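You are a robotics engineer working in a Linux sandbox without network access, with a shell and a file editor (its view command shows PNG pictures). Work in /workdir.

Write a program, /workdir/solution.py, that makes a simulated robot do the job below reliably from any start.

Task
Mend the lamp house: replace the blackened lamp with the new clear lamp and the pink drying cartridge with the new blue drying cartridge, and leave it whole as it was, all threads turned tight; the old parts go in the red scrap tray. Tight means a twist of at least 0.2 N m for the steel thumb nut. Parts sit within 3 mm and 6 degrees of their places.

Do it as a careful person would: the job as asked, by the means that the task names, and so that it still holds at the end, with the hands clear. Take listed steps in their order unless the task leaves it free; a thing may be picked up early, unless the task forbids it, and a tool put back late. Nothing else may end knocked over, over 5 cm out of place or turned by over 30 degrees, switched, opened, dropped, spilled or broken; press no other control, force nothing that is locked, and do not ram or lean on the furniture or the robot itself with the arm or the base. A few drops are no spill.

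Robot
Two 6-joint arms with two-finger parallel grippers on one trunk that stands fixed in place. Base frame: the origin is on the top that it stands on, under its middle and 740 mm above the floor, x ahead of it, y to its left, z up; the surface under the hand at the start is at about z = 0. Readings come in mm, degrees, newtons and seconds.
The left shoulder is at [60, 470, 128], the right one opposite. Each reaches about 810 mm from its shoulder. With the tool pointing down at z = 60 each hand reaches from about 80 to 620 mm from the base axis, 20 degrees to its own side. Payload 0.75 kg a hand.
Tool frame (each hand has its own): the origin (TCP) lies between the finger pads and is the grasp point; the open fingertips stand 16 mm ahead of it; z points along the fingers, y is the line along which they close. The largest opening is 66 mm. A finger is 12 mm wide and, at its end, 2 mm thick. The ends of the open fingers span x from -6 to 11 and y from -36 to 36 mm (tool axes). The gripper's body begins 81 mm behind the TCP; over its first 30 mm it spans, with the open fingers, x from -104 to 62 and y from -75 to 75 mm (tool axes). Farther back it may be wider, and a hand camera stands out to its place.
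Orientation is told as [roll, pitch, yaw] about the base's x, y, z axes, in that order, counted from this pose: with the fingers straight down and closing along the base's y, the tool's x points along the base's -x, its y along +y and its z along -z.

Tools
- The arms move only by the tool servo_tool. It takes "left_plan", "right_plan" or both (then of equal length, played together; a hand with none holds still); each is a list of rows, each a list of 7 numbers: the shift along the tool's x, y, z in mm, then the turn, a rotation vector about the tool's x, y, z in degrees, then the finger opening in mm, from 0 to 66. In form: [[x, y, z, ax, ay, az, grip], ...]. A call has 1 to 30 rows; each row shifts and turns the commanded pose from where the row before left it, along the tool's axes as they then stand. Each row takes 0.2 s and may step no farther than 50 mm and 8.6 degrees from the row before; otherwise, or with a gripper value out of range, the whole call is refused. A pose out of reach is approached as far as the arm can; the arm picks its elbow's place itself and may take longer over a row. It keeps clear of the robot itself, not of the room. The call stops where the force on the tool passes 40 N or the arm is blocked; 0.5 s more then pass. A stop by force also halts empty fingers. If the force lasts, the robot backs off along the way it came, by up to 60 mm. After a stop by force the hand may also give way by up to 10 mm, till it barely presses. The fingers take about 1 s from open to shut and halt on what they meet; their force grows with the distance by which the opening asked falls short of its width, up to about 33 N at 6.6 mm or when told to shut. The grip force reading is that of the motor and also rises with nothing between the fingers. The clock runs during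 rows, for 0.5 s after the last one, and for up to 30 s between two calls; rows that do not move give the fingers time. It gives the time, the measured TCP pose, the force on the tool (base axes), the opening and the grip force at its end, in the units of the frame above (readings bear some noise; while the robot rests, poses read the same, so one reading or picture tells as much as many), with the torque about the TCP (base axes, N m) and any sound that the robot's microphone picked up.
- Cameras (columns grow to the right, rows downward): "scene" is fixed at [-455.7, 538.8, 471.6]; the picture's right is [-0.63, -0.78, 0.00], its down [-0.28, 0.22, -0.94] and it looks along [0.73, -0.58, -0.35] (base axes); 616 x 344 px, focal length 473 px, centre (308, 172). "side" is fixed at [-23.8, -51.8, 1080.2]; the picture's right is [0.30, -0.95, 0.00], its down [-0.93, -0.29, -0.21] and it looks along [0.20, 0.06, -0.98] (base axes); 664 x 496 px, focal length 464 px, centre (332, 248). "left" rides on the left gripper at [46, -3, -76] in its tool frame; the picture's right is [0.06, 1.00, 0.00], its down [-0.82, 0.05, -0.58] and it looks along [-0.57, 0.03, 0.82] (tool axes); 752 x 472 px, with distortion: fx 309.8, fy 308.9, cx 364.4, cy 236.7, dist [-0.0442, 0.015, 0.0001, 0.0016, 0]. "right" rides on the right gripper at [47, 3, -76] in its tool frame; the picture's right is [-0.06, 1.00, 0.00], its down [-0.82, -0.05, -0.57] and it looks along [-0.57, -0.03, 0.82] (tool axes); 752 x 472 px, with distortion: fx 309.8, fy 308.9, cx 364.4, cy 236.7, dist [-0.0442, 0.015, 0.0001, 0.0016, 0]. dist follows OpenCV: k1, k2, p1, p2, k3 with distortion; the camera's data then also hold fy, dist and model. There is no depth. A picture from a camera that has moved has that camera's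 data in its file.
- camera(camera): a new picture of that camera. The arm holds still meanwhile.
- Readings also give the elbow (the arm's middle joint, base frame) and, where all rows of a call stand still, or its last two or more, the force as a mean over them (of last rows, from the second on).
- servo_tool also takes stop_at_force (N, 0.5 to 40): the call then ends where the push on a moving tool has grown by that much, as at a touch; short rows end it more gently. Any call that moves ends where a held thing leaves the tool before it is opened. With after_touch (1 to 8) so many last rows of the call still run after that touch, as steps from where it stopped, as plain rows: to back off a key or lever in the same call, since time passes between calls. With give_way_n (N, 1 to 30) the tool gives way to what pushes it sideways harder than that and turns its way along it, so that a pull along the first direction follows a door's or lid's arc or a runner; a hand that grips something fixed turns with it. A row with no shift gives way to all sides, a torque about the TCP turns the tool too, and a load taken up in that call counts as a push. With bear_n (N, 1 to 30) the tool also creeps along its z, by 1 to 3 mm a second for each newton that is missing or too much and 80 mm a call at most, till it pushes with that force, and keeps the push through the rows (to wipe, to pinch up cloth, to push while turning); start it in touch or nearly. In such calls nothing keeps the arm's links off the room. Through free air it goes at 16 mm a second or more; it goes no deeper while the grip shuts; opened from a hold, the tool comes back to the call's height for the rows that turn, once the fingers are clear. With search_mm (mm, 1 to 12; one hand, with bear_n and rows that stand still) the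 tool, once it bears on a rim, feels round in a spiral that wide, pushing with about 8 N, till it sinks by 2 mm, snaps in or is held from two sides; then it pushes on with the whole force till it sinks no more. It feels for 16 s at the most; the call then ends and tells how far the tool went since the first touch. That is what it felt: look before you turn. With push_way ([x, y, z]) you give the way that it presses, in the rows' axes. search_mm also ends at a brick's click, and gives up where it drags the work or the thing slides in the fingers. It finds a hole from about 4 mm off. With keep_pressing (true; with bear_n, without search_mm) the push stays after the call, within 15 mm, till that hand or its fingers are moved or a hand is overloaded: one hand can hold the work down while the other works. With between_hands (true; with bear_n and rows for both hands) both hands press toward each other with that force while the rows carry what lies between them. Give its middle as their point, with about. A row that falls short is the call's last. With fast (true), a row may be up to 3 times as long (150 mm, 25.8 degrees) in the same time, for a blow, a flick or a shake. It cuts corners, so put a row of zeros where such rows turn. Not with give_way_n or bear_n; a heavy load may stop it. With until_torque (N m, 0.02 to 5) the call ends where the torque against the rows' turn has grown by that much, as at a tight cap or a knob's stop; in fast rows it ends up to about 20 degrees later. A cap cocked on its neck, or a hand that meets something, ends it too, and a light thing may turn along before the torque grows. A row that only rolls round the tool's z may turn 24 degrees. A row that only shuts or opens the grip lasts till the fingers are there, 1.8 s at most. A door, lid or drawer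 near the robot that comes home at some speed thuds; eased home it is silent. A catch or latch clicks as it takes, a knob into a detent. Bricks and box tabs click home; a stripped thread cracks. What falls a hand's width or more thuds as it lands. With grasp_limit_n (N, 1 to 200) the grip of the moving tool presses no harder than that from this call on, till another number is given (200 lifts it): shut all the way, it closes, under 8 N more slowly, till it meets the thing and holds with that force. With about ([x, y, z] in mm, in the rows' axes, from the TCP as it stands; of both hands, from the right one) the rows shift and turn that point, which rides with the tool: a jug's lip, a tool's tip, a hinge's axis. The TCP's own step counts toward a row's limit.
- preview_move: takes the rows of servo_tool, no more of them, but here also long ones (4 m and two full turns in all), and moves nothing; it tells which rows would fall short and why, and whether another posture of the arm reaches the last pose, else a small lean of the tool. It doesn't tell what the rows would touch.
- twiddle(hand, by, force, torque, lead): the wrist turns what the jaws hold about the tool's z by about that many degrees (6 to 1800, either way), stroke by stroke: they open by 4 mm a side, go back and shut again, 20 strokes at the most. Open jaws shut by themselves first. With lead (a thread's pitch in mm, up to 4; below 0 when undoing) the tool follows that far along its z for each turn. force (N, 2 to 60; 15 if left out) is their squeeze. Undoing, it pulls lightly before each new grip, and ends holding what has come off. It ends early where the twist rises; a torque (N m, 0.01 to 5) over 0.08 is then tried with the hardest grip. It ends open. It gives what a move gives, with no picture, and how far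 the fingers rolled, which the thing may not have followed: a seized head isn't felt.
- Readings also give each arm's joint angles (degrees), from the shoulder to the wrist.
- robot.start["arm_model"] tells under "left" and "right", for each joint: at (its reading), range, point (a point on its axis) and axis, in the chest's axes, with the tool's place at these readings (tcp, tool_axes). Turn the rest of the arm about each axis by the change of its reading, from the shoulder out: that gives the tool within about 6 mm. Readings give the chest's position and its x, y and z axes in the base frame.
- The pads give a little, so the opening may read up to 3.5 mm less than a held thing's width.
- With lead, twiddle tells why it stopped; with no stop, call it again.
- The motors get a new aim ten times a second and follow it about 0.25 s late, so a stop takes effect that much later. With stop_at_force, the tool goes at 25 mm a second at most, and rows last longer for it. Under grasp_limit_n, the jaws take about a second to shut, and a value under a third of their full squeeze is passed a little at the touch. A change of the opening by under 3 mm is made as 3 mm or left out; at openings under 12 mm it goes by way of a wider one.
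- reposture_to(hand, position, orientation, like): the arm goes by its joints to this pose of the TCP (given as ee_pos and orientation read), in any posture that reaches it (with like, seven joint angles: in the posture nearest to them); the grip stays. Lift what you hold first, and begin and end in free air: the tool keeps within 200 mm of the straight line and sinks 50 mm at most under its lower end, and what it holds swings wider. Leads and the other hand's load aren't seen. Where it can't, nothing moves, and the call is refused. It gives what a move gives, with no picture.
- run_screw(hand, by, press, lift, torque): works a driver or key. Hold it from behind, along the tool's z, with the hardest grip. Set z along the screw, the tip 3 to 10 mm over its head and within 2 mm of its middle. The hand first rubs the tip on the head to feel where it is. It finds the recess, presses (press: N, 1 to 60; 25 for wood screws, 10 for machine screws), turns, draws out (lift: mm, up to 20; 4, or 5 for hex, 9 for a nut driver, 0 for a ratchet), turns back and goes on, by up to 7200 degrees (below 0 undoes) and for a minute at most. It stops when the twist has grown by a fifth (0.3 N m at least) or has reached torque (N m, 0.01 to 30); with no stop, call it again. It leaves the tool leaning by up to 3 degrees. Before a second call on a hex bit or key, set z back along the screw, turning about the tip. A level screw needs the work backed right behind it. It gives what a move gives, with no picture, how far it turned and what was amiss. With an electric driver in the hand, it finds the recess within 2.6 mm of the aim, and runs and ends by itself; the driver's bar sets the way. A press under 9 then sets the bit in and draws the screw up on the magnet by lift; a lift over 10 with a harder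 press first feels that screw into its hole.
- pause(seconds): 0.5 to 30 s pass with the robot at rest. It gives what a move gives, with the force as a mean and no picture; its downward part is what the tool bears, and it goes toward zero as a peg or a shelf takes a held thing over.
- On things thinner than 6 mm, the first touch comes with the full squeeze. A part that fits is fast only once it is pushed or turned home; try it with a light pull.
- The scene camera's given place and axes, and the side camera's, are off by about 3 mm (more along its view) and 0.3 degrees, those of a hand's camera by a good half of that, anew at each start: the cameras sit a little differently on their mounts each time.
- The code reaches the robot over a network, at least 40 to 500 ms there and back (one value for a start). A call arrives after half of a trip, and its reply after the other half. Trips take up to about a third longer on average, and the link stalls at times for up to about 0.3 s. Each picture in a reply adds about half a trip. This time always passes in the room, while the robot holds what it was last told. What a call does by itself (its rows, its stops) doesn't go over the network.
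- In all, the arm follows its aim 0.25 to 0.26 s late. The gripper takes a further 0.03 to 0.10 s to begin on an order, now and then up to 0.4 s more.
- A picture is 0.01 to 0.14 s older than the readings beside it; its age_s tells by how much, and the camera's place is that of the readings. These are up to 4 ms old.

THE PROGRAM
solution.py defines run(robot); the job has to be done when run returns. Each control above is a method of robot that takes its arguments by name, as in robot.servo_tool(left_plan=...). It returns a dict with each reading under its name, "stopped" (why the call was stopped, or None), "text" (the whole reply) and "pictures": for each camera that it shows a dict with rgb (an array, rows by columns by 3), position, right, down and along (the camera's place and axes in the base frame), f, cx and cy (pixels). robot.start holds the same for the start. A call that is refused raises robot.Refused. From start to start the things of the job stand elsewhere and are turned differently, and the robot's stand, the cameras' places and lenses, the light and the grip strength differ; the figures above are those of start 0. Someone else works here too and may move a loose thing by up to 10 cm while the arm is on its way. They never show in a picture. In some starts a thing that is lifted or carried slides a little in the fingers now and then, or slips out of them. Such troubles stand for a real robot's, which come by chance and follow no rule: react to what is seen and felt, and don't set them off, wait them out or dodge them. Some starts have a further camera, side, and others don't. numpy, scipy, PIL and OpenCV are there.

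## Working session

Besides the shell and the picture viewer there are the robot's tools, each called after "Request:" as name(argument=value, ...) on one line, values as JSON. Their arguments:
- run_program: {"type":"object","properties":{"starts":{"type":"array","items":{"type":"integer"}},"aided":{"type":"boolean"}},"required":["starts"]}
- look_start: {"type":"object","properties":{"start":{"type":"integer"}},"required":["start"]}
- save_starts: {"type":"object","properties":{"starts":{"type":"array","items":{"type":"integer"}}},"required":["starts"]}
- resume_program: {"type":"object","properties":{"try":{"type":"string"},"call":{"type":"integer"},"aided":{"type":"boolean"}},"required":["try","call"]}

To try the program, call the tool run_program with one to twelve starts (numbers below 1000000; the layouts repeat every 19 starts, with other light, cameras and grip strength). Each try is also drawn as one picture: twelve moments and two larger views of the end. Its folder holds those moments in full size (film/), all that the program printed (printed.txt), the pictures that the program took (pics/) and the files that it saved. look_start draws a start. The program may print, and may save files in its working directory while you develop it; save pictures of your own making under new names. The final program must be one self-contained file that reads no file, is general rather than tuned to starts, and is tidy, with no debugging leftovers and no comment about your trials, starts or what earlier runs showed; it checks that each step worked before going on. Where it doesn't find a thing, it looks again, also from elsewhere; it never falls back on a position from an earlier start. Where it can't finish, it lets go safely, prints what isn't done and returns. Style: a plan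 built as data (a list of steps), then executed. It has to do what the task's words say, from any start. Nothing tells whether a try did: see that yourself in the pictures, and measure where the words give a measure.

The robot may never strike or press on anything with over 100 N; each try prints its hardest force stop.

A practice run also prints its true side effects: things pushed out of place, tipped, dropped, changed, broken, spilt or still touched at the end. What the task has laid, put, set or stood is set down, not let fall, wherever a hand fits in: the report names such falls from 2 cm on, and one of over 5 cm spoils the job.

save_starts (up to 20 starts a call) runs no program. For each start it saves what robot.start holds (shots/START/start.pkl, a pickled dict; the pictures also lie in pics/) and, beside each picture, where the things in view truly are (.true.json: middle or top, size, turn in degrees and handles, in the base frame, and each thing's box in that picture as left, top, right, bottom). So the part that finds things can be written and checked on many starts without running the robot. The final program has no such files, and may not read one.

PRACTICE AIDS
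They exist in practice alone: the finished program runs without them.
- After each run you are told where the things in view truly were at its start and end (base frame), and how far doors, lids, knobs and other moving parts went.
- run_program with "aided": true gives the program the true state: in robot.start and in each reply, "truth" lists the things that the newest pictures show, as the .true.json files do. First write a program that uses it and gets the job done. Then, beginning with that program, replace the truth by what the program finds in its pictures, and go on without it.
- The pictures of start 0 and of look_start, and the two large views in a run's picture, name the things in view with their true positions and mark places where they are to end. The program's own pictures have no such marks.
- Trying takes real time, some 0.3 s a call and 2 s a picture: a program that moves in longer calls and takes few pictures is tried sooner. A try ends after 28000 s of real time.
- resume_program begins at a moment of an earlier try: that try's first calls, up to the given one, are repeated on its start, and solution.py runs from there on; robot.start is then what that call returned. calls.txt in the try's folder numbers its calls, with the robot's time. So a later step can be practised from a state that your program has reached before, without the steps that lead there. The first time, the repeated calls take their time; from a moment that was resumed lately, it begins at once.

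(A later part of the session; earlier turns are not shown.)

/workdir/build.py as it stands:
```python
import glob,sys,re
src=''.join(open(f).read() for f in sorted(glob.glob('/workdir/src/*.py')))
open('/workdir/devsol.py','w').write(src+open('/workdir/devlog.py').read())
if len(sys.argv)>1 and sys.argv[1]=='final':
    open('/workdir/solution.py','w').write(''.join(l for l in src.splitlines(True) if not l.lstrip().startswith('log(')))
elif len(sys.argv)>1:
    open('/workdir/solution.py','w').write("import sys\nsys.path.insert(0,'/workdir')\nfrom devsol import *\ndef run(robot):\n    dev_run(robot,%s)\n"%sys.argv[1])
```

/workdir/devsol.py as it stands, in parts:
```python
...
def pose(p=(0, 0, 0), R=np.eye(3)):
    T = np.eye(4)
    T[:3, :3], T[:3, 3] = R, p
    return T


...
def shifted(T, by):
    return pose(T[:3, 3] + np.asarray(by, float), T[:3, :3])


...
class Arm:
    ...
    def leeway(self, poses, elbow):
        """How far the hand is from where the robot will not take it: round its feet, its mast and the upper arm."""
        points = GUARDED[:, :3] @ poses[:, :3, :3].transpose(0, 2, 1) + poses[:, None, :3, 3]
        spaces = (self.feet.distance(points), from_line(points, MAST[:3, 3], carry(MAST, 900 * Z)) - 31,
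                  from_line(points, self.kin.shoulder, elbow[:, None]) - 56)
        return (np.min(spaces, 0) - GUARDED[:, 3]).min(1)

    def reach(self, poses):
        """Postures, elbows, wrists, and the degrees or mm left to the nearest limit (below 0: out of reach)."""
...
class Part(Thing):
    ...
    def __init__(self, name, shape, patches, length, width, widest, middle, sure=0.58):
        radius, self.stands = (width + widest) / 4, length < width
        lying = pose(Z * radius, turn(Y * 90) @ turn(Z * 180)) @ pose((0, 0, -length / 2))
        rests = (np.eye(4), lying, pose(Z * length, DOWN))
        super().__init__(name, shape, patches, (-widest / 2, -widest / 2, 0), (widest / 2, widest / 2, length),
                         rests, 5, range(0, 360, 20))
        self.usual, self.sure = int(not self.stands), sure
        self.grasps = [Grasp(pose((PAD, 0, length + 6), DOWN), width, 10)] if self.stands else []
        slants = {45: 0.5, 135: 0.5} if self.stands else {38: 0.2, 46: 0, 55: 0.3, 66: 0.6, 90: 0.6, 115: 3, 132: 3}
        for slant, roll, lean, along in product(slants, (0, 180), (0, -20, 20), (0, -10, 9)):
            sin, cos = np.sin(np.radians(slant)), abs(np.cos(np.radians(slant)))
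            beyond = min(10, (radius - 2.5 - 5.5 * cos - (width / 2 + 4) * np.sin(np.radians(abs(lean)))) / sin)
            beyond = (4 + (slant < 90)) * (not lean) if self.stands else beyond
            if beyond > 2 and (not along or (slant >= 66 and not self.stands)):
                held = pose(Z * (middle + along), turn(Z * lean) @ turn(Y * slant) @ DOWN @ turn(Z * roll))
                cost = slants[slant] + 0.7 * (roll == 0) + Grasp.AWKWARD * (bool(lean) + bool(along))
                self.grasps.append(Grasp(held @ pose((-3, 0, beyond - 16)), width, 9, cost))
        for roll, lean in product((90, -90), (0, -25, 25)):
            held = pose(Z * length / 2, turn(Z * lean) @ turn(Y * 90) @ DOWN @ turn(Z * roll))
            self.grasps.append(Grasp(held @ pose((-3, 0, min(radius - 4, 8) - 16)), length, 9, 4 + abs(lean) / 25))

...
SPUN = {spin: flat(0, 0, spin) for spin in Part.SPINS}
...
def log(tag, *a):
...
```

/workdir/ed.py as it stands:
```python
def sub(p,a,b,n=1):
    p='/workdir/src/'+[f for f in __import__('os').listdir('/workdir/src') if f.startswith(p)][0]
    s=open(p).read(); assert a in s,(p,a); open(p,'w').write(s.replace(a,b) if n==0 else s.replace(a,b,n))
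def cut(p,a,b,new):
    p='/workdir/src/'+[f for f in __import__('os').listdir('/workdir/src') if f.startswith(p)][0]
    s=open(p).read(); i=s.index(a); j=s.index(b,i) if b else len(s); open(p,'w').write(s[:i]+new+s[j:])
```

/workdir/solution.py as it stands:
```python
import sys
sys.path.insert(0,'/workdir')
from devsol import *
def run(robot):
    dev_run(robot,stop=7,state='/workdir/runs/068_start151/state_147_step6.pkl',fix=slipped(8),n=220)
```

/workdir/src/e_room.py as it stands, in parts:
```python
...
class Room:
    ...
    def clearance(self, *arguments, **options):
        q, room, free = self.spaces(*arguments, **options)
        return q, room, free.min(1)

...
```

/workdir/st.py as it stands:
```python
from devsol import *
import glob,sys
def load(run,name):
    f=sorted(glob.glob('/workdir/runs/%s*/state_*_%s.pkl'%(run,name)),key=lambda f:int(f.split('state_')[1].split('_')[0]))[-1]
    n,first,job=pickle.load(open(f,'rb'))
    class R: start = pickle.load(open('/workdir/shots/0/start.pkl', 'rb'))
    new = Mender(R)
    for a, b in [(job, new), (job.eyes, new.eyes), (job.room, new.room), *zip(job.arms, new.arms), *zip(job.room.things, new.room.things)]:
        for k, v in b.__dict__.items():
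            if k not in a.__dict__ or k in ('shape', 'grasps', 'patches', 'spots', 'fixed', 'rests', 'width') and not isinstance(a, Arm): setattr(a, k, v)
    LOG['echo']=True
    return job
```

```bash
cd /workdir; cut -c1-170 runs/071_start151/log.txt | grep -v "search thumb" | head -60
```

```text
[222|] STEP 6 take off a thumb nut cpu 0 wall 0
[226|261] refit thumb nut fit 0.42/61 [-1.8  8.3 -1.7] [28.3 14.4 -0. ] @[154.1 120.8  28.3] T:err[148.8  66.   26.5] tilt 31.7/0
[226|261] refit thumb nut fit 0.31/51 [-1.7 -3.3  0.2] [-10.2   2.3   0. ] @[161.3 124.6  41. ] T:err[149.3  68.4  32.3] tilt 87.7/0
[226|261] refit thumb nut fit 0.36/68 [-12.2  12.3  13.5] [ 11.3 -19.2  -0. ] @[139.7 119.   33.5] T:err[133.2  62.   16.6] tilt 157.7/0
[226|261] refit thumb nut fit 0.37/55 [ 5.2 14.2 -0.2] [-12.3  19.5   0. ] @[141.8 123.7  29.8] T:err[134.7  65.8  28.6] tilt 23.1/0
[226|261] refit thumb nut fit 0.31/53 [-3.3  2.3 -1.3] [13.7  0.2 -0. ] @[152.4 129.6  48.3] T:err[150.   71.8  31.1] tilt 166.3/0
[226|261] refit thumb nut fit 0.36/45 [-4.4  3.2 -3.9] [11.8 17.2 -0. ] @[156.  133.9  26.1] T:err[152.2  71.8  25. ] tilt 20.9/0
[226|261] refit thumb nut fit 0.32/55 [ 4.5 -2.8 -3. ] [-13.2  -1.7   0. ] @[151.2 130.2  50. ] T:err[148.9  72.2  32.7] tilt 166.7/0
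[226|261] refit thumb nut fit 0.34/48 [-3.4  2.7 -0.6] [-7.8 16.1  0. ] @[ 52.6 203.7  95.4] T:err[ 75.7 -40.8  94.5] tilt 17.9/0
[226|261] refit thumb nut fit 0.37/69 [ 2.6 -4.6  4. ] [  1.9 -10.3  -0. ] @[ 54.7 203.  111.3] T:err[ 72.9 -45.  100.8] tilt 100.3/0
[226|261] refit thumb nut fit 0.27/54 [ -2.4  11.7 -11.7] [-11.6   7.7   0.1] @[ 54.8 193.2 124.7] T:err[ 80.8 -49.2 107.4] tilt 166.1/0
[226|261] refit thumb nut fit 0.31/49 [-6.  -2.4 -1.8] [  4.6 -10.5  -0. ] @[106.9 137.1  94.2] T:err[101.4  77.3  93.5] tilt 11.5/0
[226|261] refit thumb nut fit 0.30/60 [-0.2 -4.1 -0.7] [-34.9   0.    0.1] @[113.3 135.9 113.7] T:err[108.8  81.7  97.7] tilt 145.1/0
[226|261] refit thumb nut fit 0.29/45 [ 8.  -2.  -5.9] [-10.8  16.4  -0.3] @[104.6 141.2  90.1] T:err[98.4 80.5 89.1] tilt 19.6/0
[226|261] refit thumb nut fit 0.31/64 [-8.1  5.3 -1.7] [ 9.9  3.2 -0. ] @[105.1 134.  114.7] T:err[101.4  76.5  97.4] tilt 169.6/0
[230|266] refit thumb nut fit 0.54/104 [ 0.5 -0.8  4.3] [-22.8  20.9  -0.2] @[ 67.4 188.6  34.3] T:err[ 88.2 -50.3  32.6] tilt 30.9/0
[230|266] refit thumb nut fit 0.57/112 [ 1.7  3.6 -6.2] [17.7 20.6 -0.2] @[ 62.9 186.5  53.2] T:err[ 89.3 -58.5  36.7] tilt 152.8/0
[230|266] refit thumb nut fit 0.53/100 [ 0.8 -1.7 -0.1] [ 3.9 -6.5 -0. ] @[ 64.8 187.4  29.9] T:err[ 88.3 -53.6  29.3] tilt 7.6/0
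[230|266] refit thumb nut fit 0.60/115 [-1.9 -3.6 -6.4] [-18.1 -20.4  -0.2] @[ 62.9 186.4  53.4] T:err[ 89.4 -58.6  36.8] tilt 152.8/0
[230|266] refit thumb nut fit 0.31/41 [-7.2 -2.5 -8.8] [-0.5 23.1 -0.6] @[ 167.1 -155.4   10.2] T:err[ 162.8 -211.     9. ] tilt 23.1/0
[230|266] refit thumb nut fit 0.43/85 [ 0.   3.1 -3.8] [-3.3 18.1  0. ] @[ 168.1 -160.4   31.7] T:err[ 163.9 -211.3   25.4] tilt 71.9/0
[230|266] refit thumb nut fit 0.26/55 [ 0.1 -3.6  1.4] [-5.3 26.2  0.1] @[ 167.6 -148.1   34.6] T:err[ 163.1 -210.9   18. ] tilt 153.3/0
[230|266] refit thumb nut fit 0.36/52 [-4.8 -2.6 -8.3] [-27.8  11.4  -0.1] @[ 190.3 -155.6   10.7] T:err[ 185.6 -210.4    9. ] tilt 30.0/0
[230|266] refit thumb nut fit 0.26/53 [ 2.9  5.1 -0.1] [26.1 10.4 -0.3] @[ 187.8 -148.    36.1] T:err[ 184.5 -211.    19.6] tilt 151.9/0
[230|266] refit thumb nut fit 0.36/52 [ 4.7  2.6 -8.6] [ 28.5 -11.8  -0. ] @[ 190.4 -155.5   10.4] T:err[ 185.6 -210.2    8.7] tilt 30.9/0
[230|266] refit thumb nut fit 0.28/59 [-3.5 -4.6 -0.7] [-24.9  -8.9  -0.3] @[ 187.6 -148.8   36.7] T:err[ 184.4 -211.5   20.1] tilt 153.5/0
[230|266] refit thumb nut fit 0.53/100 [0.3 0.3 1.1] [-7.2 -4.3  0. ] @[ 65.5 185.2  31.1] T:err[ 88.9 -55.8  30.5] tilt 8.4/0
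[230|266] refit thumb nut fit 0.48/88 [-4.9  3.4 -1.7] [-7.4 20.9  0.2] @[ 55.1 181.2  37.8] T:err[ 87.  -61.7  31.8] tilt 69.2/0
[230|266] refit thumb nut fit 0.60/116 [ 1.7 -0.8 -7.6] [ 21.9 -16.3  -0.1] @[ 63.6 183.9  54.6] T:err[ 90.  -61.1  38. ] tilt 152.7/0
[230|266] refit thumb nut fit 0.58/93 [23.6 -2.4 13.1] [-26.4  -3.9  -0.1] @[139.7 167.5 109.1] T:err[135.1 104.7 107.7] tilt 26.7/0
[230|266] refit thumb nut fit 0.28/46 [-3.4 -2.9 -1. ] [27.   9.5  0.2] @[169.6 152.3 105.3] T:err[157.3  91.9  97.7] tilt 80.8/0
[230|266] refit thumb nut fit 0.39/75 [-21.1   4.5  -5.7] [ -5.2 -16.3  -0. ] @[140.  160.1 118.7] T:err[133.5 101.1 101.6] tilt 162.9/0
[230|266] refit thumb nut fit 0.50/90 [-21.6 -20.7  16.6] [25.7  1.7  0.3] @[144.4 155.5 112.6] T:err[137.7  94.  111.2] tilt 25.7/0
[230|266] refit thumb nut fit 0.48/54 [-0.6  3.1 -2.3] [ -4.3 -32.7   0.2] @[176.8 152.6 115.3] T:err[176.1  90.3  99.2] tilt 147.0/0
[230|266] refit thumb nut fit 0.51/91 [-27.6  -6.   16.4] [ 22.7 -12.   -0.1] @[144.4 156.1 112.4] T:err[137.7  94.6 111. ] tilt 25.7/0
[230|266] refit thumb nut fit 0.50/55 [-3.4  2.5 -2.1] [ 13.1 -31.4   0.3] @[176.5 153.3 115.1] T:err[176.  91.  99.] tilt 146.0/0
[234|270] refit thumb nut fit 0.26/40 [ 5.6 -1.   1.2] [ 2.3  0.3 -0. ] @[134.7 161.7  97.2] T:err[130.6 103.1  96.7] tilt 2.3/0
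[234|270] refit thumb nut fit 0.22/40 [-8.9  1.8  6.1] [ 3.1 10.7  0. ] @[142.5 163.   99.8] T:err[130.3 103.   92.4] tilt 79.4/0
[234|270] refit thumb nut fit 0.23/47 [-5.3  3.2 -5.4] [19.2 -1.9 -0.3] @[135.3 157.6 118.4] T:err[130.8 101.3 101.4] tilt 160.7/0
[234|270] refit thumb nut fit 0.47/37 [-6.  -1.3 -0.3] [  6.3 -11.    0. ] @[ 60.2 223.5  29.7] T:err[ 86.  -18.4  29. ] tilt 12.7/0
[234|270] refit thumb nut fit 0.40/80 [-0.3  6.4  7.1] [-14.8  10.5   0. ] @[ 58.6 230.2  42.4] T:err[76.5 -6.  34.9] tilt 79.6/0
[234|270] refit thumb nut fit 0.49/33 [ 11.2 -10.1   3.3] [17.4 -6.9  0.6] @[ 68.9 228.9  43.7] T:err[ 93.3 -10.4  26.7] tilt 161.3/0
[234|270] refit thumb nut fit 0.28/43 [1.9 5.7 0.7] [15.6  5.7  0.1] @[135.  157.8  96.7] T:err[130.7 101.2  95.8] tilt 16.6/0
[234|270] refit thumb nut fit 0.28/55 [-2.3  6.6 -5.6] [28.2 -0.5  0.1] @[134.4 157.  118.6] T:err[131.3 101.9 102.1] tilt 151.8/0
[234|270] refit thumb nut fit 0.24/38 [-3.6 -1.3  2.3] [-1.6 -0.5 -0. ] @[134.4 162.5  98.3] T:err[130.4 103.7  97.8] tilt 1.7/0
[234|270] refit thumb nut fit 0.31/61 [ 1.9 -7.1 -4.4] [-27.3   0.4   0.1] @[134.7 156.4 117.4] T:err[131.6 101.2 100.9] tilt 152.7/0
[234|270] refit thumb nut fit 0.44/25 [  2.2 -12.6   0.7] [ 9.3 -1.2 -0.1] @[122.4 166.   30.7] T:err[119.7 107.5  30.1] tilt 9.4/0
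[234|270] refit thumb nut fit 0.22/21 [  1.1 -10.8   0.9] [ 0.5 -7.5  0. ] @[122.5 162.3  46.1] T:err[118.  104.3  28.6] tilt 172.5/0
[234|270] refit thumb nut fit 0.44/25 [-10.5   9.5  -0.8] [-7.5 -5.3 -0.1] @[115.8 171.9  29.2] T:err[140.4 -68.9  28.6] tilt 9.2/0
[234|270] refit thumb nut fit 0.30/24 [-6.8 12.   2.2] [-18.7  -4.4   0. ] @[126.2 157.8  44.8] T:err[124.9  99.5  27.8] tilt 160.8/0
[237|274] refit thumb nut fit 0.19/31 [ 4.7 -1.8 -0.3] [-0.  0. -0.] @[-146.2 -115.9   -0.3] T:err[-150.2 -174.9   -0.8] tilt 0.0/0
[237|274] refit thumb nut fit 0.21/43 [-3.3 -2.   0.2] [-0. -0. -0.] @[-145.3 -116.9   16.8] T:err[-149.3 -175.9   -0.7] tilt 180.0/0
[237|274] refit thumb nut fit 0.16/25 [-3.2  7.1  0.2] [-0.1  0.1  0. ] @[-147.5   29.     0.2] T:err[-151.5  -30.    -0.3] tilt 0.1/0
[237|274] refit thumb nut fit 0.15/28 [ 0.2 -7.5 -6.2] [-2.1  0.   0. ] @[-139.6   20.7   12.9] T:err[-149.4  -32.1    3.9] tilt 90.0/0
[237|274] refit thumb nut fit 0.14/30 [ 5.2  7.7 -0.3] [-0.1 -0.   0. ] @[-146.5   27.2   17.3] T:err[-150.5  -31.8   -0.2] tilt 179.9/0
[237|274] refit thumb nut fit 0.19/31 [-5.1  2.  -0.4] [ 0. -0. -0.] @[-146.3 -115.4   -0.4] T:err[-150.3 -174.4   -0.9] tilt 0.1/0
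[237|274] refit thumb nut fit 0.19/40 [3.1 1.9 0.3] [ 0.  0. -0.] @[-145.2 -117.1   16.7] T:err[-149.2 -176.1   -0.8] tilt 180.0/0
[237|274] refit thumb nut fit 0.18/28 [-3.2 -2.7 -0.1] [ 0.  0. -0.] @[-147.3   17.7   -0.1] T:err[-151.3  -41.3   -0.6] tilt 0.0/0
[237|274] refit thumb nut fit 0.15/32 [ 2.9  0.8 -0. ] [ 0.  0. -0.] @[-146.1   14.5   17. ] T:err[-150.1  -44.5   -0.5] tilt 180.0/0
[237|274] refit thumb nut fit 0.18/28 [ 6.  -3.1 -0.2] [-0.  0. -0.] @[-147.3   17.7   -0.2] T:err[-151.3  -41.3   -0.7] tilt 0.0/0
```

```bash
cd /workdir && grep -v "refit thumb nut fit 0.[0-4]" runs/071_start151/log.txt | grep -v "search thumb nut . None" | cut -c1-150 | awk 'NR<70' | grep -v " 0\.[0-3][0-9]$"
```

```text
[222|] STEP 6 take off a thumb nut cpu 0 wall 0
[224|259] search thumb nut 0 [ 150.2 -180.4  146.4] 1.01
[224|259] search thumb nut 0 [-201.7  105.2  224.5] 0.89
[224|259] search thumb nut 0 [223.9 185.  278.4] 0.88
[230|266] search thumb nut 1 [371.9 -91.4  17.5] 0.40
[230|266] refit thumb nut fit 0.54/104 [ 0.5 -0.8  4.3] [-22.8  20.9  -0.2] @[ 67.4 188.6  34.3] T:err[ 88.2 -50.3  32.6] tilt 30.9/0
[230|266] refit thumb nut fit 0.57/112 [ 1.7  3.6 -6.2] [17.7 20.6 -0.2] @[ 62.9 186.5  53.2] T:err[ 89.3 -58.5  36.7] tilt 152.8/0
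[230|266] refit thumb nut fit 0.53/100 [ 0.8 -1.7 -0.1] [ 3.9 -6.5 -0. ] @[ 64.8 187.4  29.9] T:err[ 88.3 -53.6  29.3] tilt 7.6/0
[230|266] refit thumb nut fit 0.60/115 [-1.9 -3.6 -6.4] [-18.1 -20.4  -0.2] @[ 62.9 186.4  53.4] T:err[ 89.4 -58.6  36.8] tilt 152.8/0
[230|266] refit thumb nut fit 0.53/100 [0.3 0.3 1.1] [-7.2 -4.3  0. ] @[ 65.5 185.2  31.1] T:err[ 88.9 -55.8  30.5] tilt 8.4/0
[230|266] refit thumb nut fit 0.60/116 [ 1.7 -0.8 -7.6] [ 21.9 -16.3  -0.1] @[ 63.6 183.9  54.6] T:err[ 90.  -61.1  38. ] tilt 152.7/0
[230|266] refit thumb nut fit 0.58/93 [23.6 -2.4 13.1] [-26.4  -3.9  -0.1] @[139.7 167.5 109.1] T:err[135.1 104.7 107.7] tilt 26.7/0
[230|266] refit thumb nut fit 0.50/90 [-21.6 -20.7  16.6] [25.7  1.7  0.3] @[144.4 155.5 112.6] T:err[137.7  94.  111.2] tilt 25.7/0
[230|266] refit thumb nut fit 0.51/91 [-27.6  -6.   16.4] [ 22.7 -12.   -0.1] @[144.4 156.1 112.4] T:err[137.7  94.6 111. ] tilt 25.7/0
[230|266] refit thumb nut fit 0.50/55 [-3.4  2.5 -2.1] [ 13.1 -31.4   0.3] @[176.5 153.3 115.1] T:err[176.  91.  99.] tilt 146.0/0
[237|274] search thumb nut 0 [-145.  -120.7  124.5] 0.55
[237|274] search thumb nut 1 [-144.8   36.3  135.4] 0.60
[237|274] search thumb nut 2 [-145.  -120.7  304.5] 0.55
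[237|274] search thumb nut 0 [-149.1   13.9  204.6] 0.54
[237|274] search thumb nut 1 [-145.2   11.2  135.1] 0.59
[237|274] search thumb nut 2 [-149.1   13.9   24.6] 0.54
[237|274] search thumb nut 0 [-145.   -30.7  304.5] 0.53
[237|274] search thumb nut 1 [-145.2   59.8  133.3] 0.58
[237|274] search thumb nut 2 [-145.   -30.7  124.5] 0.53
[240|277] search thumb nut 0 [170.  105.2 105.8] 0.40
[240|277] search thumb nut 2 [225.2 169.8 101.7] 0.40
[243|280] search thumb nut 0 [ -3.2  56.4 279.5] 0.79
[243|280] refit thumb nut fit 0.91/127 [-1.2  3.1 -0.7] [-0.1  0.   0. ] @[-0.3 58.1 -0.7] T:err[-4.3 -0.9 -1.2] tilt 0.1/0
[243|280] refit thumb nut fit 0.60/104 [ 0.4  1.8 -0.5] [ 0.1 -0.1 -0. ] @[-1.4 57.1 17.5] T:err[-5.4 -1.9  0. ] tilt 179.9/0
[243|280] search thumb nut 1 [-1.6 56.6 82.1] 0.83
[243|280] refit thumb nut fit 0.91/126 [ 1.7 -1.1 -0.6] [0.1 0.  0. ] @[-0.2 58.1 -0.6] T:err[-4.2 -0.9 -1.1] tilt 0.1/0
[243|280] refit thumb nut fit 0.61/105 [-0.4 -0.  -0.5] [-0.   0.1 -0. ] @[-1.5 57.1 17.5] T:err[-5.5 -2.   0. ] tilt 179.9/0
[243|280] search thumb nut 2 [-3.2 56.4 99.5] 0.79
[243|280] refit thumb nut fit 0.90/125 [ 1.2 -3.1 -0.7] [0.1 0.  0. ] @[-0.3 58.1 -0.7] T:err[-4.3 -0.9 -1.2] tilt 0.1/0
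[243|280] refit thumb nut fit 0.60/104 [-0.3 -1.8 -0.5] [-0.1  0.1 -0. ] @[-1.5 57.  17.5] T:err[-5.5 -2.  -0. ] tilt 179.9/0
[246|284] refit thumb nut fit 0.86/121 [ 0.9  0.5 -0.3] [-0.1 -0.2 -0. ] @[ 0.3 57.3 -0.3] T:err[-3.6 -1.7 -0.8] tilt 0.2/0
[246|284] refit thumb nut fit 0.61/103 [-3.8 -0.2 -0.1] [-0.  -0.1 -0. ] @[ 0.1 54.4 17.1] T:err[-3.9 -4.6 -0.4] tilt 179.9/0
[248|286] plan thumb nut None inf
[248|286] plan thumb nut None inf
[248|286] plan thumb nut None inf
[250|288] refit thumb nut fit 0.82/115 [ 0.   0.2 -0.4] [-0.1 -0.2 -0. ] @[ 0.5 57.3 -0.4] T:err[-3.5 -1.6 -0.9] tilt 0.2/0
[250|288] refit thumb nut fit 0.62/106 [-2.4 -0.5 -0.4] [ 0.1 -0.2 -0. ] @[ 0.3 54.8 17.4] T:err[-3.7 -4.2 -0.1] tilt 179.8/0
[250|288] HITCH there is no way to carry the thumb nut there
[252|290] plan thumb nut None inf
[252|290] plan thumb nut None inf
[252|290] plan thumb nut None inf
[254|292] refit thumb nut fit 0.88/123 [-0.   0.1 -0.2] [-0.2 -0.2 -0. ] @[ 0.7 57.4 -0.2] T:err[-3.3 -1.6 -0.7] tilt 0.3/0
[254|292] refit thumb nut fit 0.63/109 [-2.4 -0.5 -0.8] [ 0.  -0.2 -0. ] @[ 0.5 55.  17.8] T:err[-3.5 -4.1  0.3] tilt 179.8/0
[254|292] HITCH there is no way to carry the thumb nut there
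[256|294] plan thumb nut None inf
[256|294] plan thumb nut None inf
[256|294] plan thumb nut None inf
[258|296] refit thumb nut fit 0.82/114 [-0.  -0.3 -0.4] [-0.1 -0.2  0. ] @[ 0.4 57.4 -0.4] T:err[-3.6 -1.5 -0.9] tilt 0.2/0
[258|296] refit thumb nut fit 0.62/108 [-2.3 -0.9 -0.4] [ 0.1 -0.2 -0. ] @[ 0.2 55.  17.4] T:err[-3.8 -4.1 -0.1] tilt 179.8/0
[258|296] HITCH there is no way to carry the thumb nut there
[260|298] plan thumb nut None inf
[260|298] plan thumb nut None inf
[260|298] plan thumb nut None inf
[261|299] refit thumb nut fit 0.81/114 [-0.8 -0.  -0.3] [-0.  -0.2 -0. ] @[ 0.3 58.3 -0.3] T:err[-3.7 -0.7 -0.8] tilt 0.2/0
[261|299] refit thumb nut fit 0.57/101 [-1.5 -0.6 -0.8] [ 0.  -0.1 -0. ] @[ 0.  55.9 17.8] T:err[-4.  -3.1  0.3] tilt 179.9/0
```

```bash
cd /workdir && cat > t28.py <<'E'
from st import *
m=load('071_start151','end'); room=m.room; nut=room.nuts[1]; print(nut.T.round(1), nut.fallen)
for arm in m.arms:
  for g in nut.grasps:
    best=None
    for spin in nut.SPINS:
        T=nut.T@SPUN[spin]@g.T
        if T[2,2]>-0.25: continue
        poses=[T,T@pose((0,0,-26)),T@pose((0,0,-65)),shifted(T,Z*18),shifted(T,Z*45)]
        q,r,f=room.clearance(arm,poses,g.opening,without=[nut])
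        _,el,_,_=arm.reach(poses); lw=arm.leeway(np.array(poses),el)
        s=min(r.min(),f.min())
        if best is None or s>best[0] or (best[0]<-90 and r.min()>best[2].min()): best=(s,spin,r,f,lw,T[:3,2])
    if best: print(arm.side,round(np.degrees(np.arccos(-g.T[2,2]))),g.cost,best[1],'room',best[2],'free',best[3],'lee',best[4],best[5])
E
python3 t28.py
```

```text
[[ 0.2  1.   0.   0.3]
 [-1.   0.2  0.  55.6]
 [ 0.  -0.   1.  -0. ]
 [ 0.   0.   0.   1. ]] True
left 0 0.0 0 room [ 0.   2.3 -2.8  3.6 -0.6] free [-28.7 -20.7 -21.1 -23.2 -19.6] lee [-2.   0.3 -4.8  1.6 -2.6] [-0. -0. -1.]
left 45 1.2 195 room [-2.3 17.4 21.2 13.  17. ] free [-6.5 11.9 35.  -6.5  3.2] lee [-4.3 18.4 57.2 11.  28.4] [ 0.3 -0.6 -0.7]
left 45 0.5 180 room [-3.9  4.1  5.6  2.8  2.3] free [-1.3 16.9 22.8 -1.3  6.1] lee [ 2.3 23.8 61.9 12.8 34.5] [ 0.1 -0.7 -0.7]
right 0 0.0 0 room [-3.5 -3.5 -3.5 -3.5 -3.5] free [-28.7 -20.7 -21.1 -23.2 -19.6] lee [-2.   0.3 -4.8  1.6 -2.6] [-0. -0. -1.]
right 45 1.2 90 room [-5.  13.1 11.9  3.9 -1.9] free [-99.   -9.6   5.  -16.2  -8.2] lee [-7.  11.3 31.9  1.9 -3.9] [-0.7 -0.1 -0.7]
right 45 0.5 90 room [-3.6 13.8 12.7  0.6 -3.1] free [-19.4  -9.8  10.3 -16.2  -8.1] lee [-5.6 12.7 30.4 -1.4 -5.1] [-0.7 -0.1 -0.7]
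```

```bash
cd /workdir && python3 - <<'E'
from ed import *
sub('d_','''        slants = {45: 0.5, 135: 0.5} if self.stands else {38: 0.2, 46: 0, 55: 0.3, 66: 0.6, 90: 0.6, 115: 3, 132: 3}
''','''        slants = ({45: 0.5, 135: 0.5, 28: 3, 60: 3, 120: 3, 152: 3} if self.stands else
                  {38: 0.2, 46: 0, 55: 0.3, 66: 0.6, 90: 0.6, 115: 3, 132: 3})
''')
E
python3 build.py && python3 t28.py | grep left
```

```text
left 0 0.0 0 room [ 0.   2.3 -2.8  3.6 -0.6] free [-28.7 -20.7 -21.1 -23.2 -19.6] lee [-2.   0.3 -4.8  1.6 -2.6] [-0. -0. -1.]
left 45 1.2 195 room [-2.3 17.4 21.2 13.  17. ] free [-6.5 11.9 35.  -6.5  3.2] lee [-4.3 18.4 57.2 11.  28.4] [ 0.3 -0.6 -0.7]
left 45 0.5 180 room [-3.9  4.1  5.6  2.8  2.3] free [-1.3 16.9 22.8 -1.3  6.1] lee [ 2.3 23.8 61.9 12.8 34.5] [ 0.1 -0.7 -0.7]
left 28 3.7 180 room [ 4.   7.7 13.8  7.2 12. ] free [-1.5 10.7 35.  -1.5  6.4] lee [ 2.  22.6 60.9 13.  34.2] [ 0.1 -0.5 -0.9]
left 28 3.0 195 room [-2.4 16.9 22.8 15.6 20.3] free [-6.1  3.5 19.2 -6.1  4.1] lee [-4.4 19.  34.3 13.6 20.4] [ 0.2 -0.4 -0.9]
left 60 3.7 195 room [-2.   2.9 11.3  1.1  6.3] free [-31.2 -18.3   1.2 -13.2   3.2] lee [-3.2 19.7 58.1  9.2 29.8] [ 0.4 -0.8 -0.5]
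left 60 3.0 195 room [-2.2  3.4 11.8  1.7  7. ] free [-6.   8.1 27.5 -6.   2.9] lee [-4.2 19.3 57.9 10.9 28.5] [ 0.4 -0.8 -0.5]
```

```bash
cd /workdir && python3 build.py "stop=7,state='/workdir/runs/068_start151/state_147_step6.pkl',fix=slipped(8),n=220"
```

```text
(no output)
```

Request:
resume_program(try="runs/068_start151", call=220, aided=true)

```text
start 151: the program ran to its end; ended at 870 s after 114 calls; force stops 0; side effects: none; picture: runs/072_start151/film.png
truly, at the start (base frame, mm): lamp house base middle [136.0, 196.0, 52.0], turned -44.0 degrees; lamp hood middle [139.0, 199.0, 75.0], turned -44.0 degrees; blue drying cartridge middle [70.0, -67.0, 10.0], turned 89.0 degrees; clear lamp middle [291.0, -225.0, 14.0], turned -87.0 degrees; steel thumb nut middle [105.0, 233.0, 104.0], turned -44.0 degrees; steel thumb nut middle [174.0, 166.0, 104.0], turned -44.0 degrees; lamp scrap top [30.0, -240.0, 4.0], turned -90.0 degrees; leaflet middle [405.0, 114.0, 133.0], turned -84.0 degrees; spares holder middle [180.0, -240.0, 10.0], turned -90.0 degrees; leaflet middle [389.0, -890.0, 133.0], turned -90.0 degrees
truly, at the end (base frame, mm): lamp house base middle [136.0, 197.0, 52.0], turned -44.0 degrees; lamp hood middle [140.0, 201.0, 75.0], turned -44.0 degrees; blue drying cartridge middle [70.0, -67.0, 10.0], turned 89.0 degrees; clear lamp middle [291.0, -225.0, 14.0], turned -87.0 degrees; steel thumb nut middle [-24.0, 242.0, 9.0], turned -91.0 degrees; steel thumb nut middle [4.0, 59.0, 9.0], turned 130.0 degrees; lamp scrap top [30.0, -240.0, 4.0], turned -90.0 degrees; red scrap tray middle [30.0, -240.0, 15.0], turned -90.0 degrees; spares holder middle [180.0, -240.0, 10.0], turned -90.0 degrees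; leaflet middle [405.0, 114.0, 133.0], turned -84.0 degrees
take off a thumb nut: the thumb nut has moved
take off a thumb nut: the left arm was stopped: it is blocked
take off a thumb nut: the left arm was stopped: it is blocked
take off a thumb nut: the left arm was stopped: it is blocked
take off a thumb nut: the left arm was stopped: it is blocked
take off a thumb nut: the left arm was stopped: it is blocked
take off a thumb nut: the left arm was stopped: it is blocked
take off a thumb nut: the left arm was stopped: it is blocked
FAILED 6 take off a thumb nut
calls 334 wall 373 cpu 143
```

```bash
cd /workdir && grep -v "refit thumb nut fit 0.[0-6]" runs/072_start151/log.txt | grep -v "search thumb nut" | cut -c1-170 | tail -70
```

```text
[222|] STEP 6 take off a thumb nut cpu 0 wall 0
[237|274] refit thumb nut fit 0.92/11 [-9.4 10.2  0.1] [-0. -0.  0.] @[209.7 175.   16.9] T:err[205.7 116.   -0.6] tilt 180.0/0
[243|281] plan thumb nut left g135 c0.5->[-22. 120.  13.] 17.67
[245|281] short 8.05 [-0.4 -1.2  2.2]
[247|285] refit thumb nut fit 0.80/103 [-0.7 -3.4 -0.2] [ 0.1 -0.3 -0. ] @[ 0.3 57.8 -0.2] T:err[-3.7 -1.1 -0.7] tilt 0.3/0
[247|285] refit thumb nut fit 0.80/102 [ 0.6  0.1 -0. ] [-0.2  0.2 -0. ] @[ 0.3 57.9 -0. ] T:err[-3.7 -1.  -0.5] tilt 0.3/0
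[247|285] refit thumb nut fit 0.80/102 [ 0.7  3.4 -0.2] [-0.1  0.3 -0. ] @[ 0.3 57.8 -0.2] T:err[-3.7 -1.1 -0.7] tilt 0.3/0
[247|285] HITCH the thumb nut has moved
[249|287] plan thumb nut left g28 c3.7->[  0. 180.   0.] 22.75
[252|290] refit thumb nut fit 0.89/112 [ 0.1 -0.1  1.1] [ 0.1 -0.3 -0. ] @[ 0.2 57.8  1.1] T:err[-3.8 -1.1  0.6] tilt 0.3/0
[252|290] approach 2.54 1.79
[259|297] refit thumb nut fit 1.00/102 [-0.3  0.4  2. ] [ 0.1 -0.2 -0. ] @[ 0.6 58.   2. ] T:err[-3.4 -1.   1.5] tilt 0.2/0
[260|297] short 25.40 [0.3 4.4 1. ]
[260|297] HITCH the left arm was stopped: it is blocked
[263|302] plan thumb nut left g28 c3.7->[240. 120.   0.] 32.56
[265|304] refit thumb nut fit 0.83/106 [ 0.3 -0.2  0.9] [ 0.1 -0.2 -0. ] @[ 0.3 57.8  0.9] T:err[-3.7 -1.2  0.4] tilt 0.2/0
[265|304] approach 2.60 1.72
[272|311] refit thumb nut fit 1.00/102 [-0.1 -0.   1.1] [ 0.1 -0.1 -0. ] @[ 0.3 57.9  1.1] T:err[-3.7 -1.1  0.6] tilt 0.1/0
[273|311] short 28.71 [-0.3  4.4  1.2]
[273|311] HITCH the left arm was stopped: it is blocked
[276|315] plan thumb nut left g28 c3.7->[240. 120.   0.] 42.64
[278|317] refit thumb nut fit 0.86/109 [ 0.  -0.1  1.1] [ 0.1 -0.2 -0. ] @[ 0.2 57.9  1.1] T:err[-3.8 -1.   0.6] tilt 0.2/0
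[278|317] approach 2.66 1.88
[284|323] refit thumb nut fit 1.00/101 [0.2 0.1 0.9] [ 0.1 -0.1 -0. ] @[ 0.2 57.7  0.9] T:err[-3.8 -1.2  0.4] tilt 0.1/0
[285|323] short 25.71 [1.4 3.2 2.7]
[285|323] HITCH the left arm was stopped: it is blocked
[288|327] plan thumb nut left g28 c3.7->[240. 120.   0.] 52.97
[290|329] refit thumb nut fit 0.85/108 [-0.   0.1  1. ] [ 0.2 -0.1 -0. ] @[ 0.3 57.8  1. ] T:err[-3.7 -1.2  0.5] tilt 0.2/0
[290|329] approach 2.72 1.69
[297|336] refit thumb nut fit 1.00/100 [-0.2 -0.2  0.9] [ 0.1 -0.1 -0. ] @[ 0.2 58.   0.9] T:err[-3.8 -1.   0.4] tilt 0.1/0
[298|336] short 25.63 [0.6 4.5 1.2]
[298|336] HITCH the left arm was stopped: it is blocked
[301|340] plan thumb nut left g28 c3.7->[240. 120.   0.] 62.32
[303|342] refit thumb nut fit 0.85/109 [-0.1  0.2  0.8] [ 0.1 -0.2 -0. ] @[ 0.4 58.   0.8] T:err[-3.6 -0.9  0.3] tilt 0.2/0
[303|342] approach 2.58 1.93
[309|348] refit thumb nut fit 1.00/102 [0.3 0.  1.1] [ 0.1 -0.1 -0. ] @[ 0.3 57.8  1.1] T:err[-3.8 -1.1  0.6] tilt 0.2/0
[310|348] short 27.76 [1.6 4.4 1.2]
[310|348] HITCH the left arm was stopped: it is blocked
[313|352] plan thumb nut left g28 c3.7->[240. 120.   0.] 72.76
[315|354] refit thumb nut fit 0.85/108 [-0.3  0.1  1. ] [ 0.1 -0.1 -0. ] @[ 0.5 58.1  1. ] T:err[-3.5 -0.9  0.5] tilt 0.2/0
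[315|354] approach 2.67 1.89
[321|360] refit thumb nut fit 1.00/100 [ 0.1 -0.1  0.9] [ 0.1 -0.  -0. ] @[ 0.3 58.   0.9] T:err[-3.7 -0.9  0.4] tilt 0.1/0
[322|360] short 24.32 [-0.7  4.6  0.9]
[322|360] HITCH the left arm was stopped: it is blocked
[325|364] plan thumb nut left g28 c3.7->[240. 120.   0.] 82.35
[327|366] refit thumb nut fit 0.87/110 [0.  0.  0.9] [ 0.1 -0.2 -0. ] @[ 0.3 58.   0.9] T:err[-3.7 -0.9  0.4] tilt 0.2/0
[327|366] approach 2.52 1.94
[333|372] refit thumb nut fit 0.99/102 [-1.   0.5  0.6] [ 0.  -0.1 -0. ] @[ 1.2 58.8  0.6] T:err[-2.8 -0.2  0.1] tilt 0.1/0
[334|372] short 28.31 [0.  3.5 1.9]
[334|372] HITCH the left arm was stopped: it is blocked
```

```bash
cd /workdir; ls runs/068_start150/state*; python3 build.py "stop=11,state='/workdir/runs/068_start150/state_299_step10.pkl'"
```

```text
runs/068_start150/state_0_step0.pkl
runs/068_start150/state_154_step6.pkl
runs/068_start150/state_228_step7.pkl
runs/068_start150/state_255_step8.pkl
runs/068_start150/state_258_step9.pkl
runs/068_start150/state_299_step10.pkl
runs/068_start150/state_37_step2.pkl
runs/068_start150/state_439_end.pkl
runs/068_start150/state_54_step3.pkl
runs/068_start150/state_6_step1.pkl
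runs/068_start150/state_70_step4.pkl
runs/068_start150/state_70_step5.pkl
```

Request:
resume_program(try="runs/068_start150", call=299, aided=true)

```text
start 150: the program ran to its end; ended at 912 s after 94 calls; force stops 0; side effects: none; picture: runs/073_start150/film.png
truly, at the start (base frame, mm): lamp house base middle [142.0, 55.0, 52.0], turned -100.0 degrees; lamp hood middle [147.0, 54.0, 75.0], turned -100.0 degrees; blue drying cartridge middle [275.0, -144.0, 10.0], turned 106.0 degrees; clear lamp middle [262.0, -52.0, 14.0], turned 1.0 degrees; steel thumb nut middle [155.0, 101.0, 104.0], turned -100.0 degrees; steel thumb nut middle [138.0, 7.0, 104.0], turned -100.0 degrees; lamp scrap top [30.0, -240.0, 4.0], turned -90.0 degrees; leaflet middle [413.0, 112.0, 133.0], turned -88.0 degrees; spares holder middle [180.0, -240.0, 10.0], turned -90.0 degrees; red scrap tray middle [30.0, -240.0, 15.0], turned -90.0 degrees
truly, at the end (base frame, mm): lamp house base middle [142.0, 56.0, 52.0], turned -100.0 degrees; lamp hood middle [176.0, 270.0, 45.0], turned -59.0 degrees; blue drying cartridge middle [275.0, -144.0, 10.0], turned 106.0 degrees; clear lamp middle [150.0, 71.0, 59.0], turned 69.0 degrees; steel thumb nut middle [26.0, 120.0, 9.0], turned -125.0 degrees; steel thumb nut middle [26.0, 210.0, 9.0], turned -170.0 degrees; blackened lamp middle [14.0, -223.0, 18.0], turned 153.0 degrees; pink drying cartridge middle [143.0, 34.0, 54.0], turned -100.0 degrees; lamp scrap top [30.0, -240.0, 4.0], turned -90.0 degrees; leaflet middle [413.0, 112.0, 133.0], turned -88.0 degrees; spares holder middle [180.0, -240.0, 10.0], turned -90.0 degrees; red scrap tray middle [30.0, -240.0, 15.0], turned -90.0 degrees
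calls 393 wall 214 cpu 20
```

```bash
cd /workdir && python3 build.py final && cp solution.py final_v2.py && awk 'length>120' solution.py | wc -l && grep -c "log(" solution.py; grep -n "log(" solution.py; python3 -m pyflakes solution.py 2>&1 | head; python3 -c "import ast;ast.parse(open('solution.py').read())"; wc -l solution.py
```

```text
0
2
198:        r, g, b = np.log(self.smooth + 4).transpose(2, 0, 1)
516:            total += np.log((mean + 0.06) / (self.UNKNOWN + 0.06))
python3.13: No module named pyflakes
2282 solution.py
```

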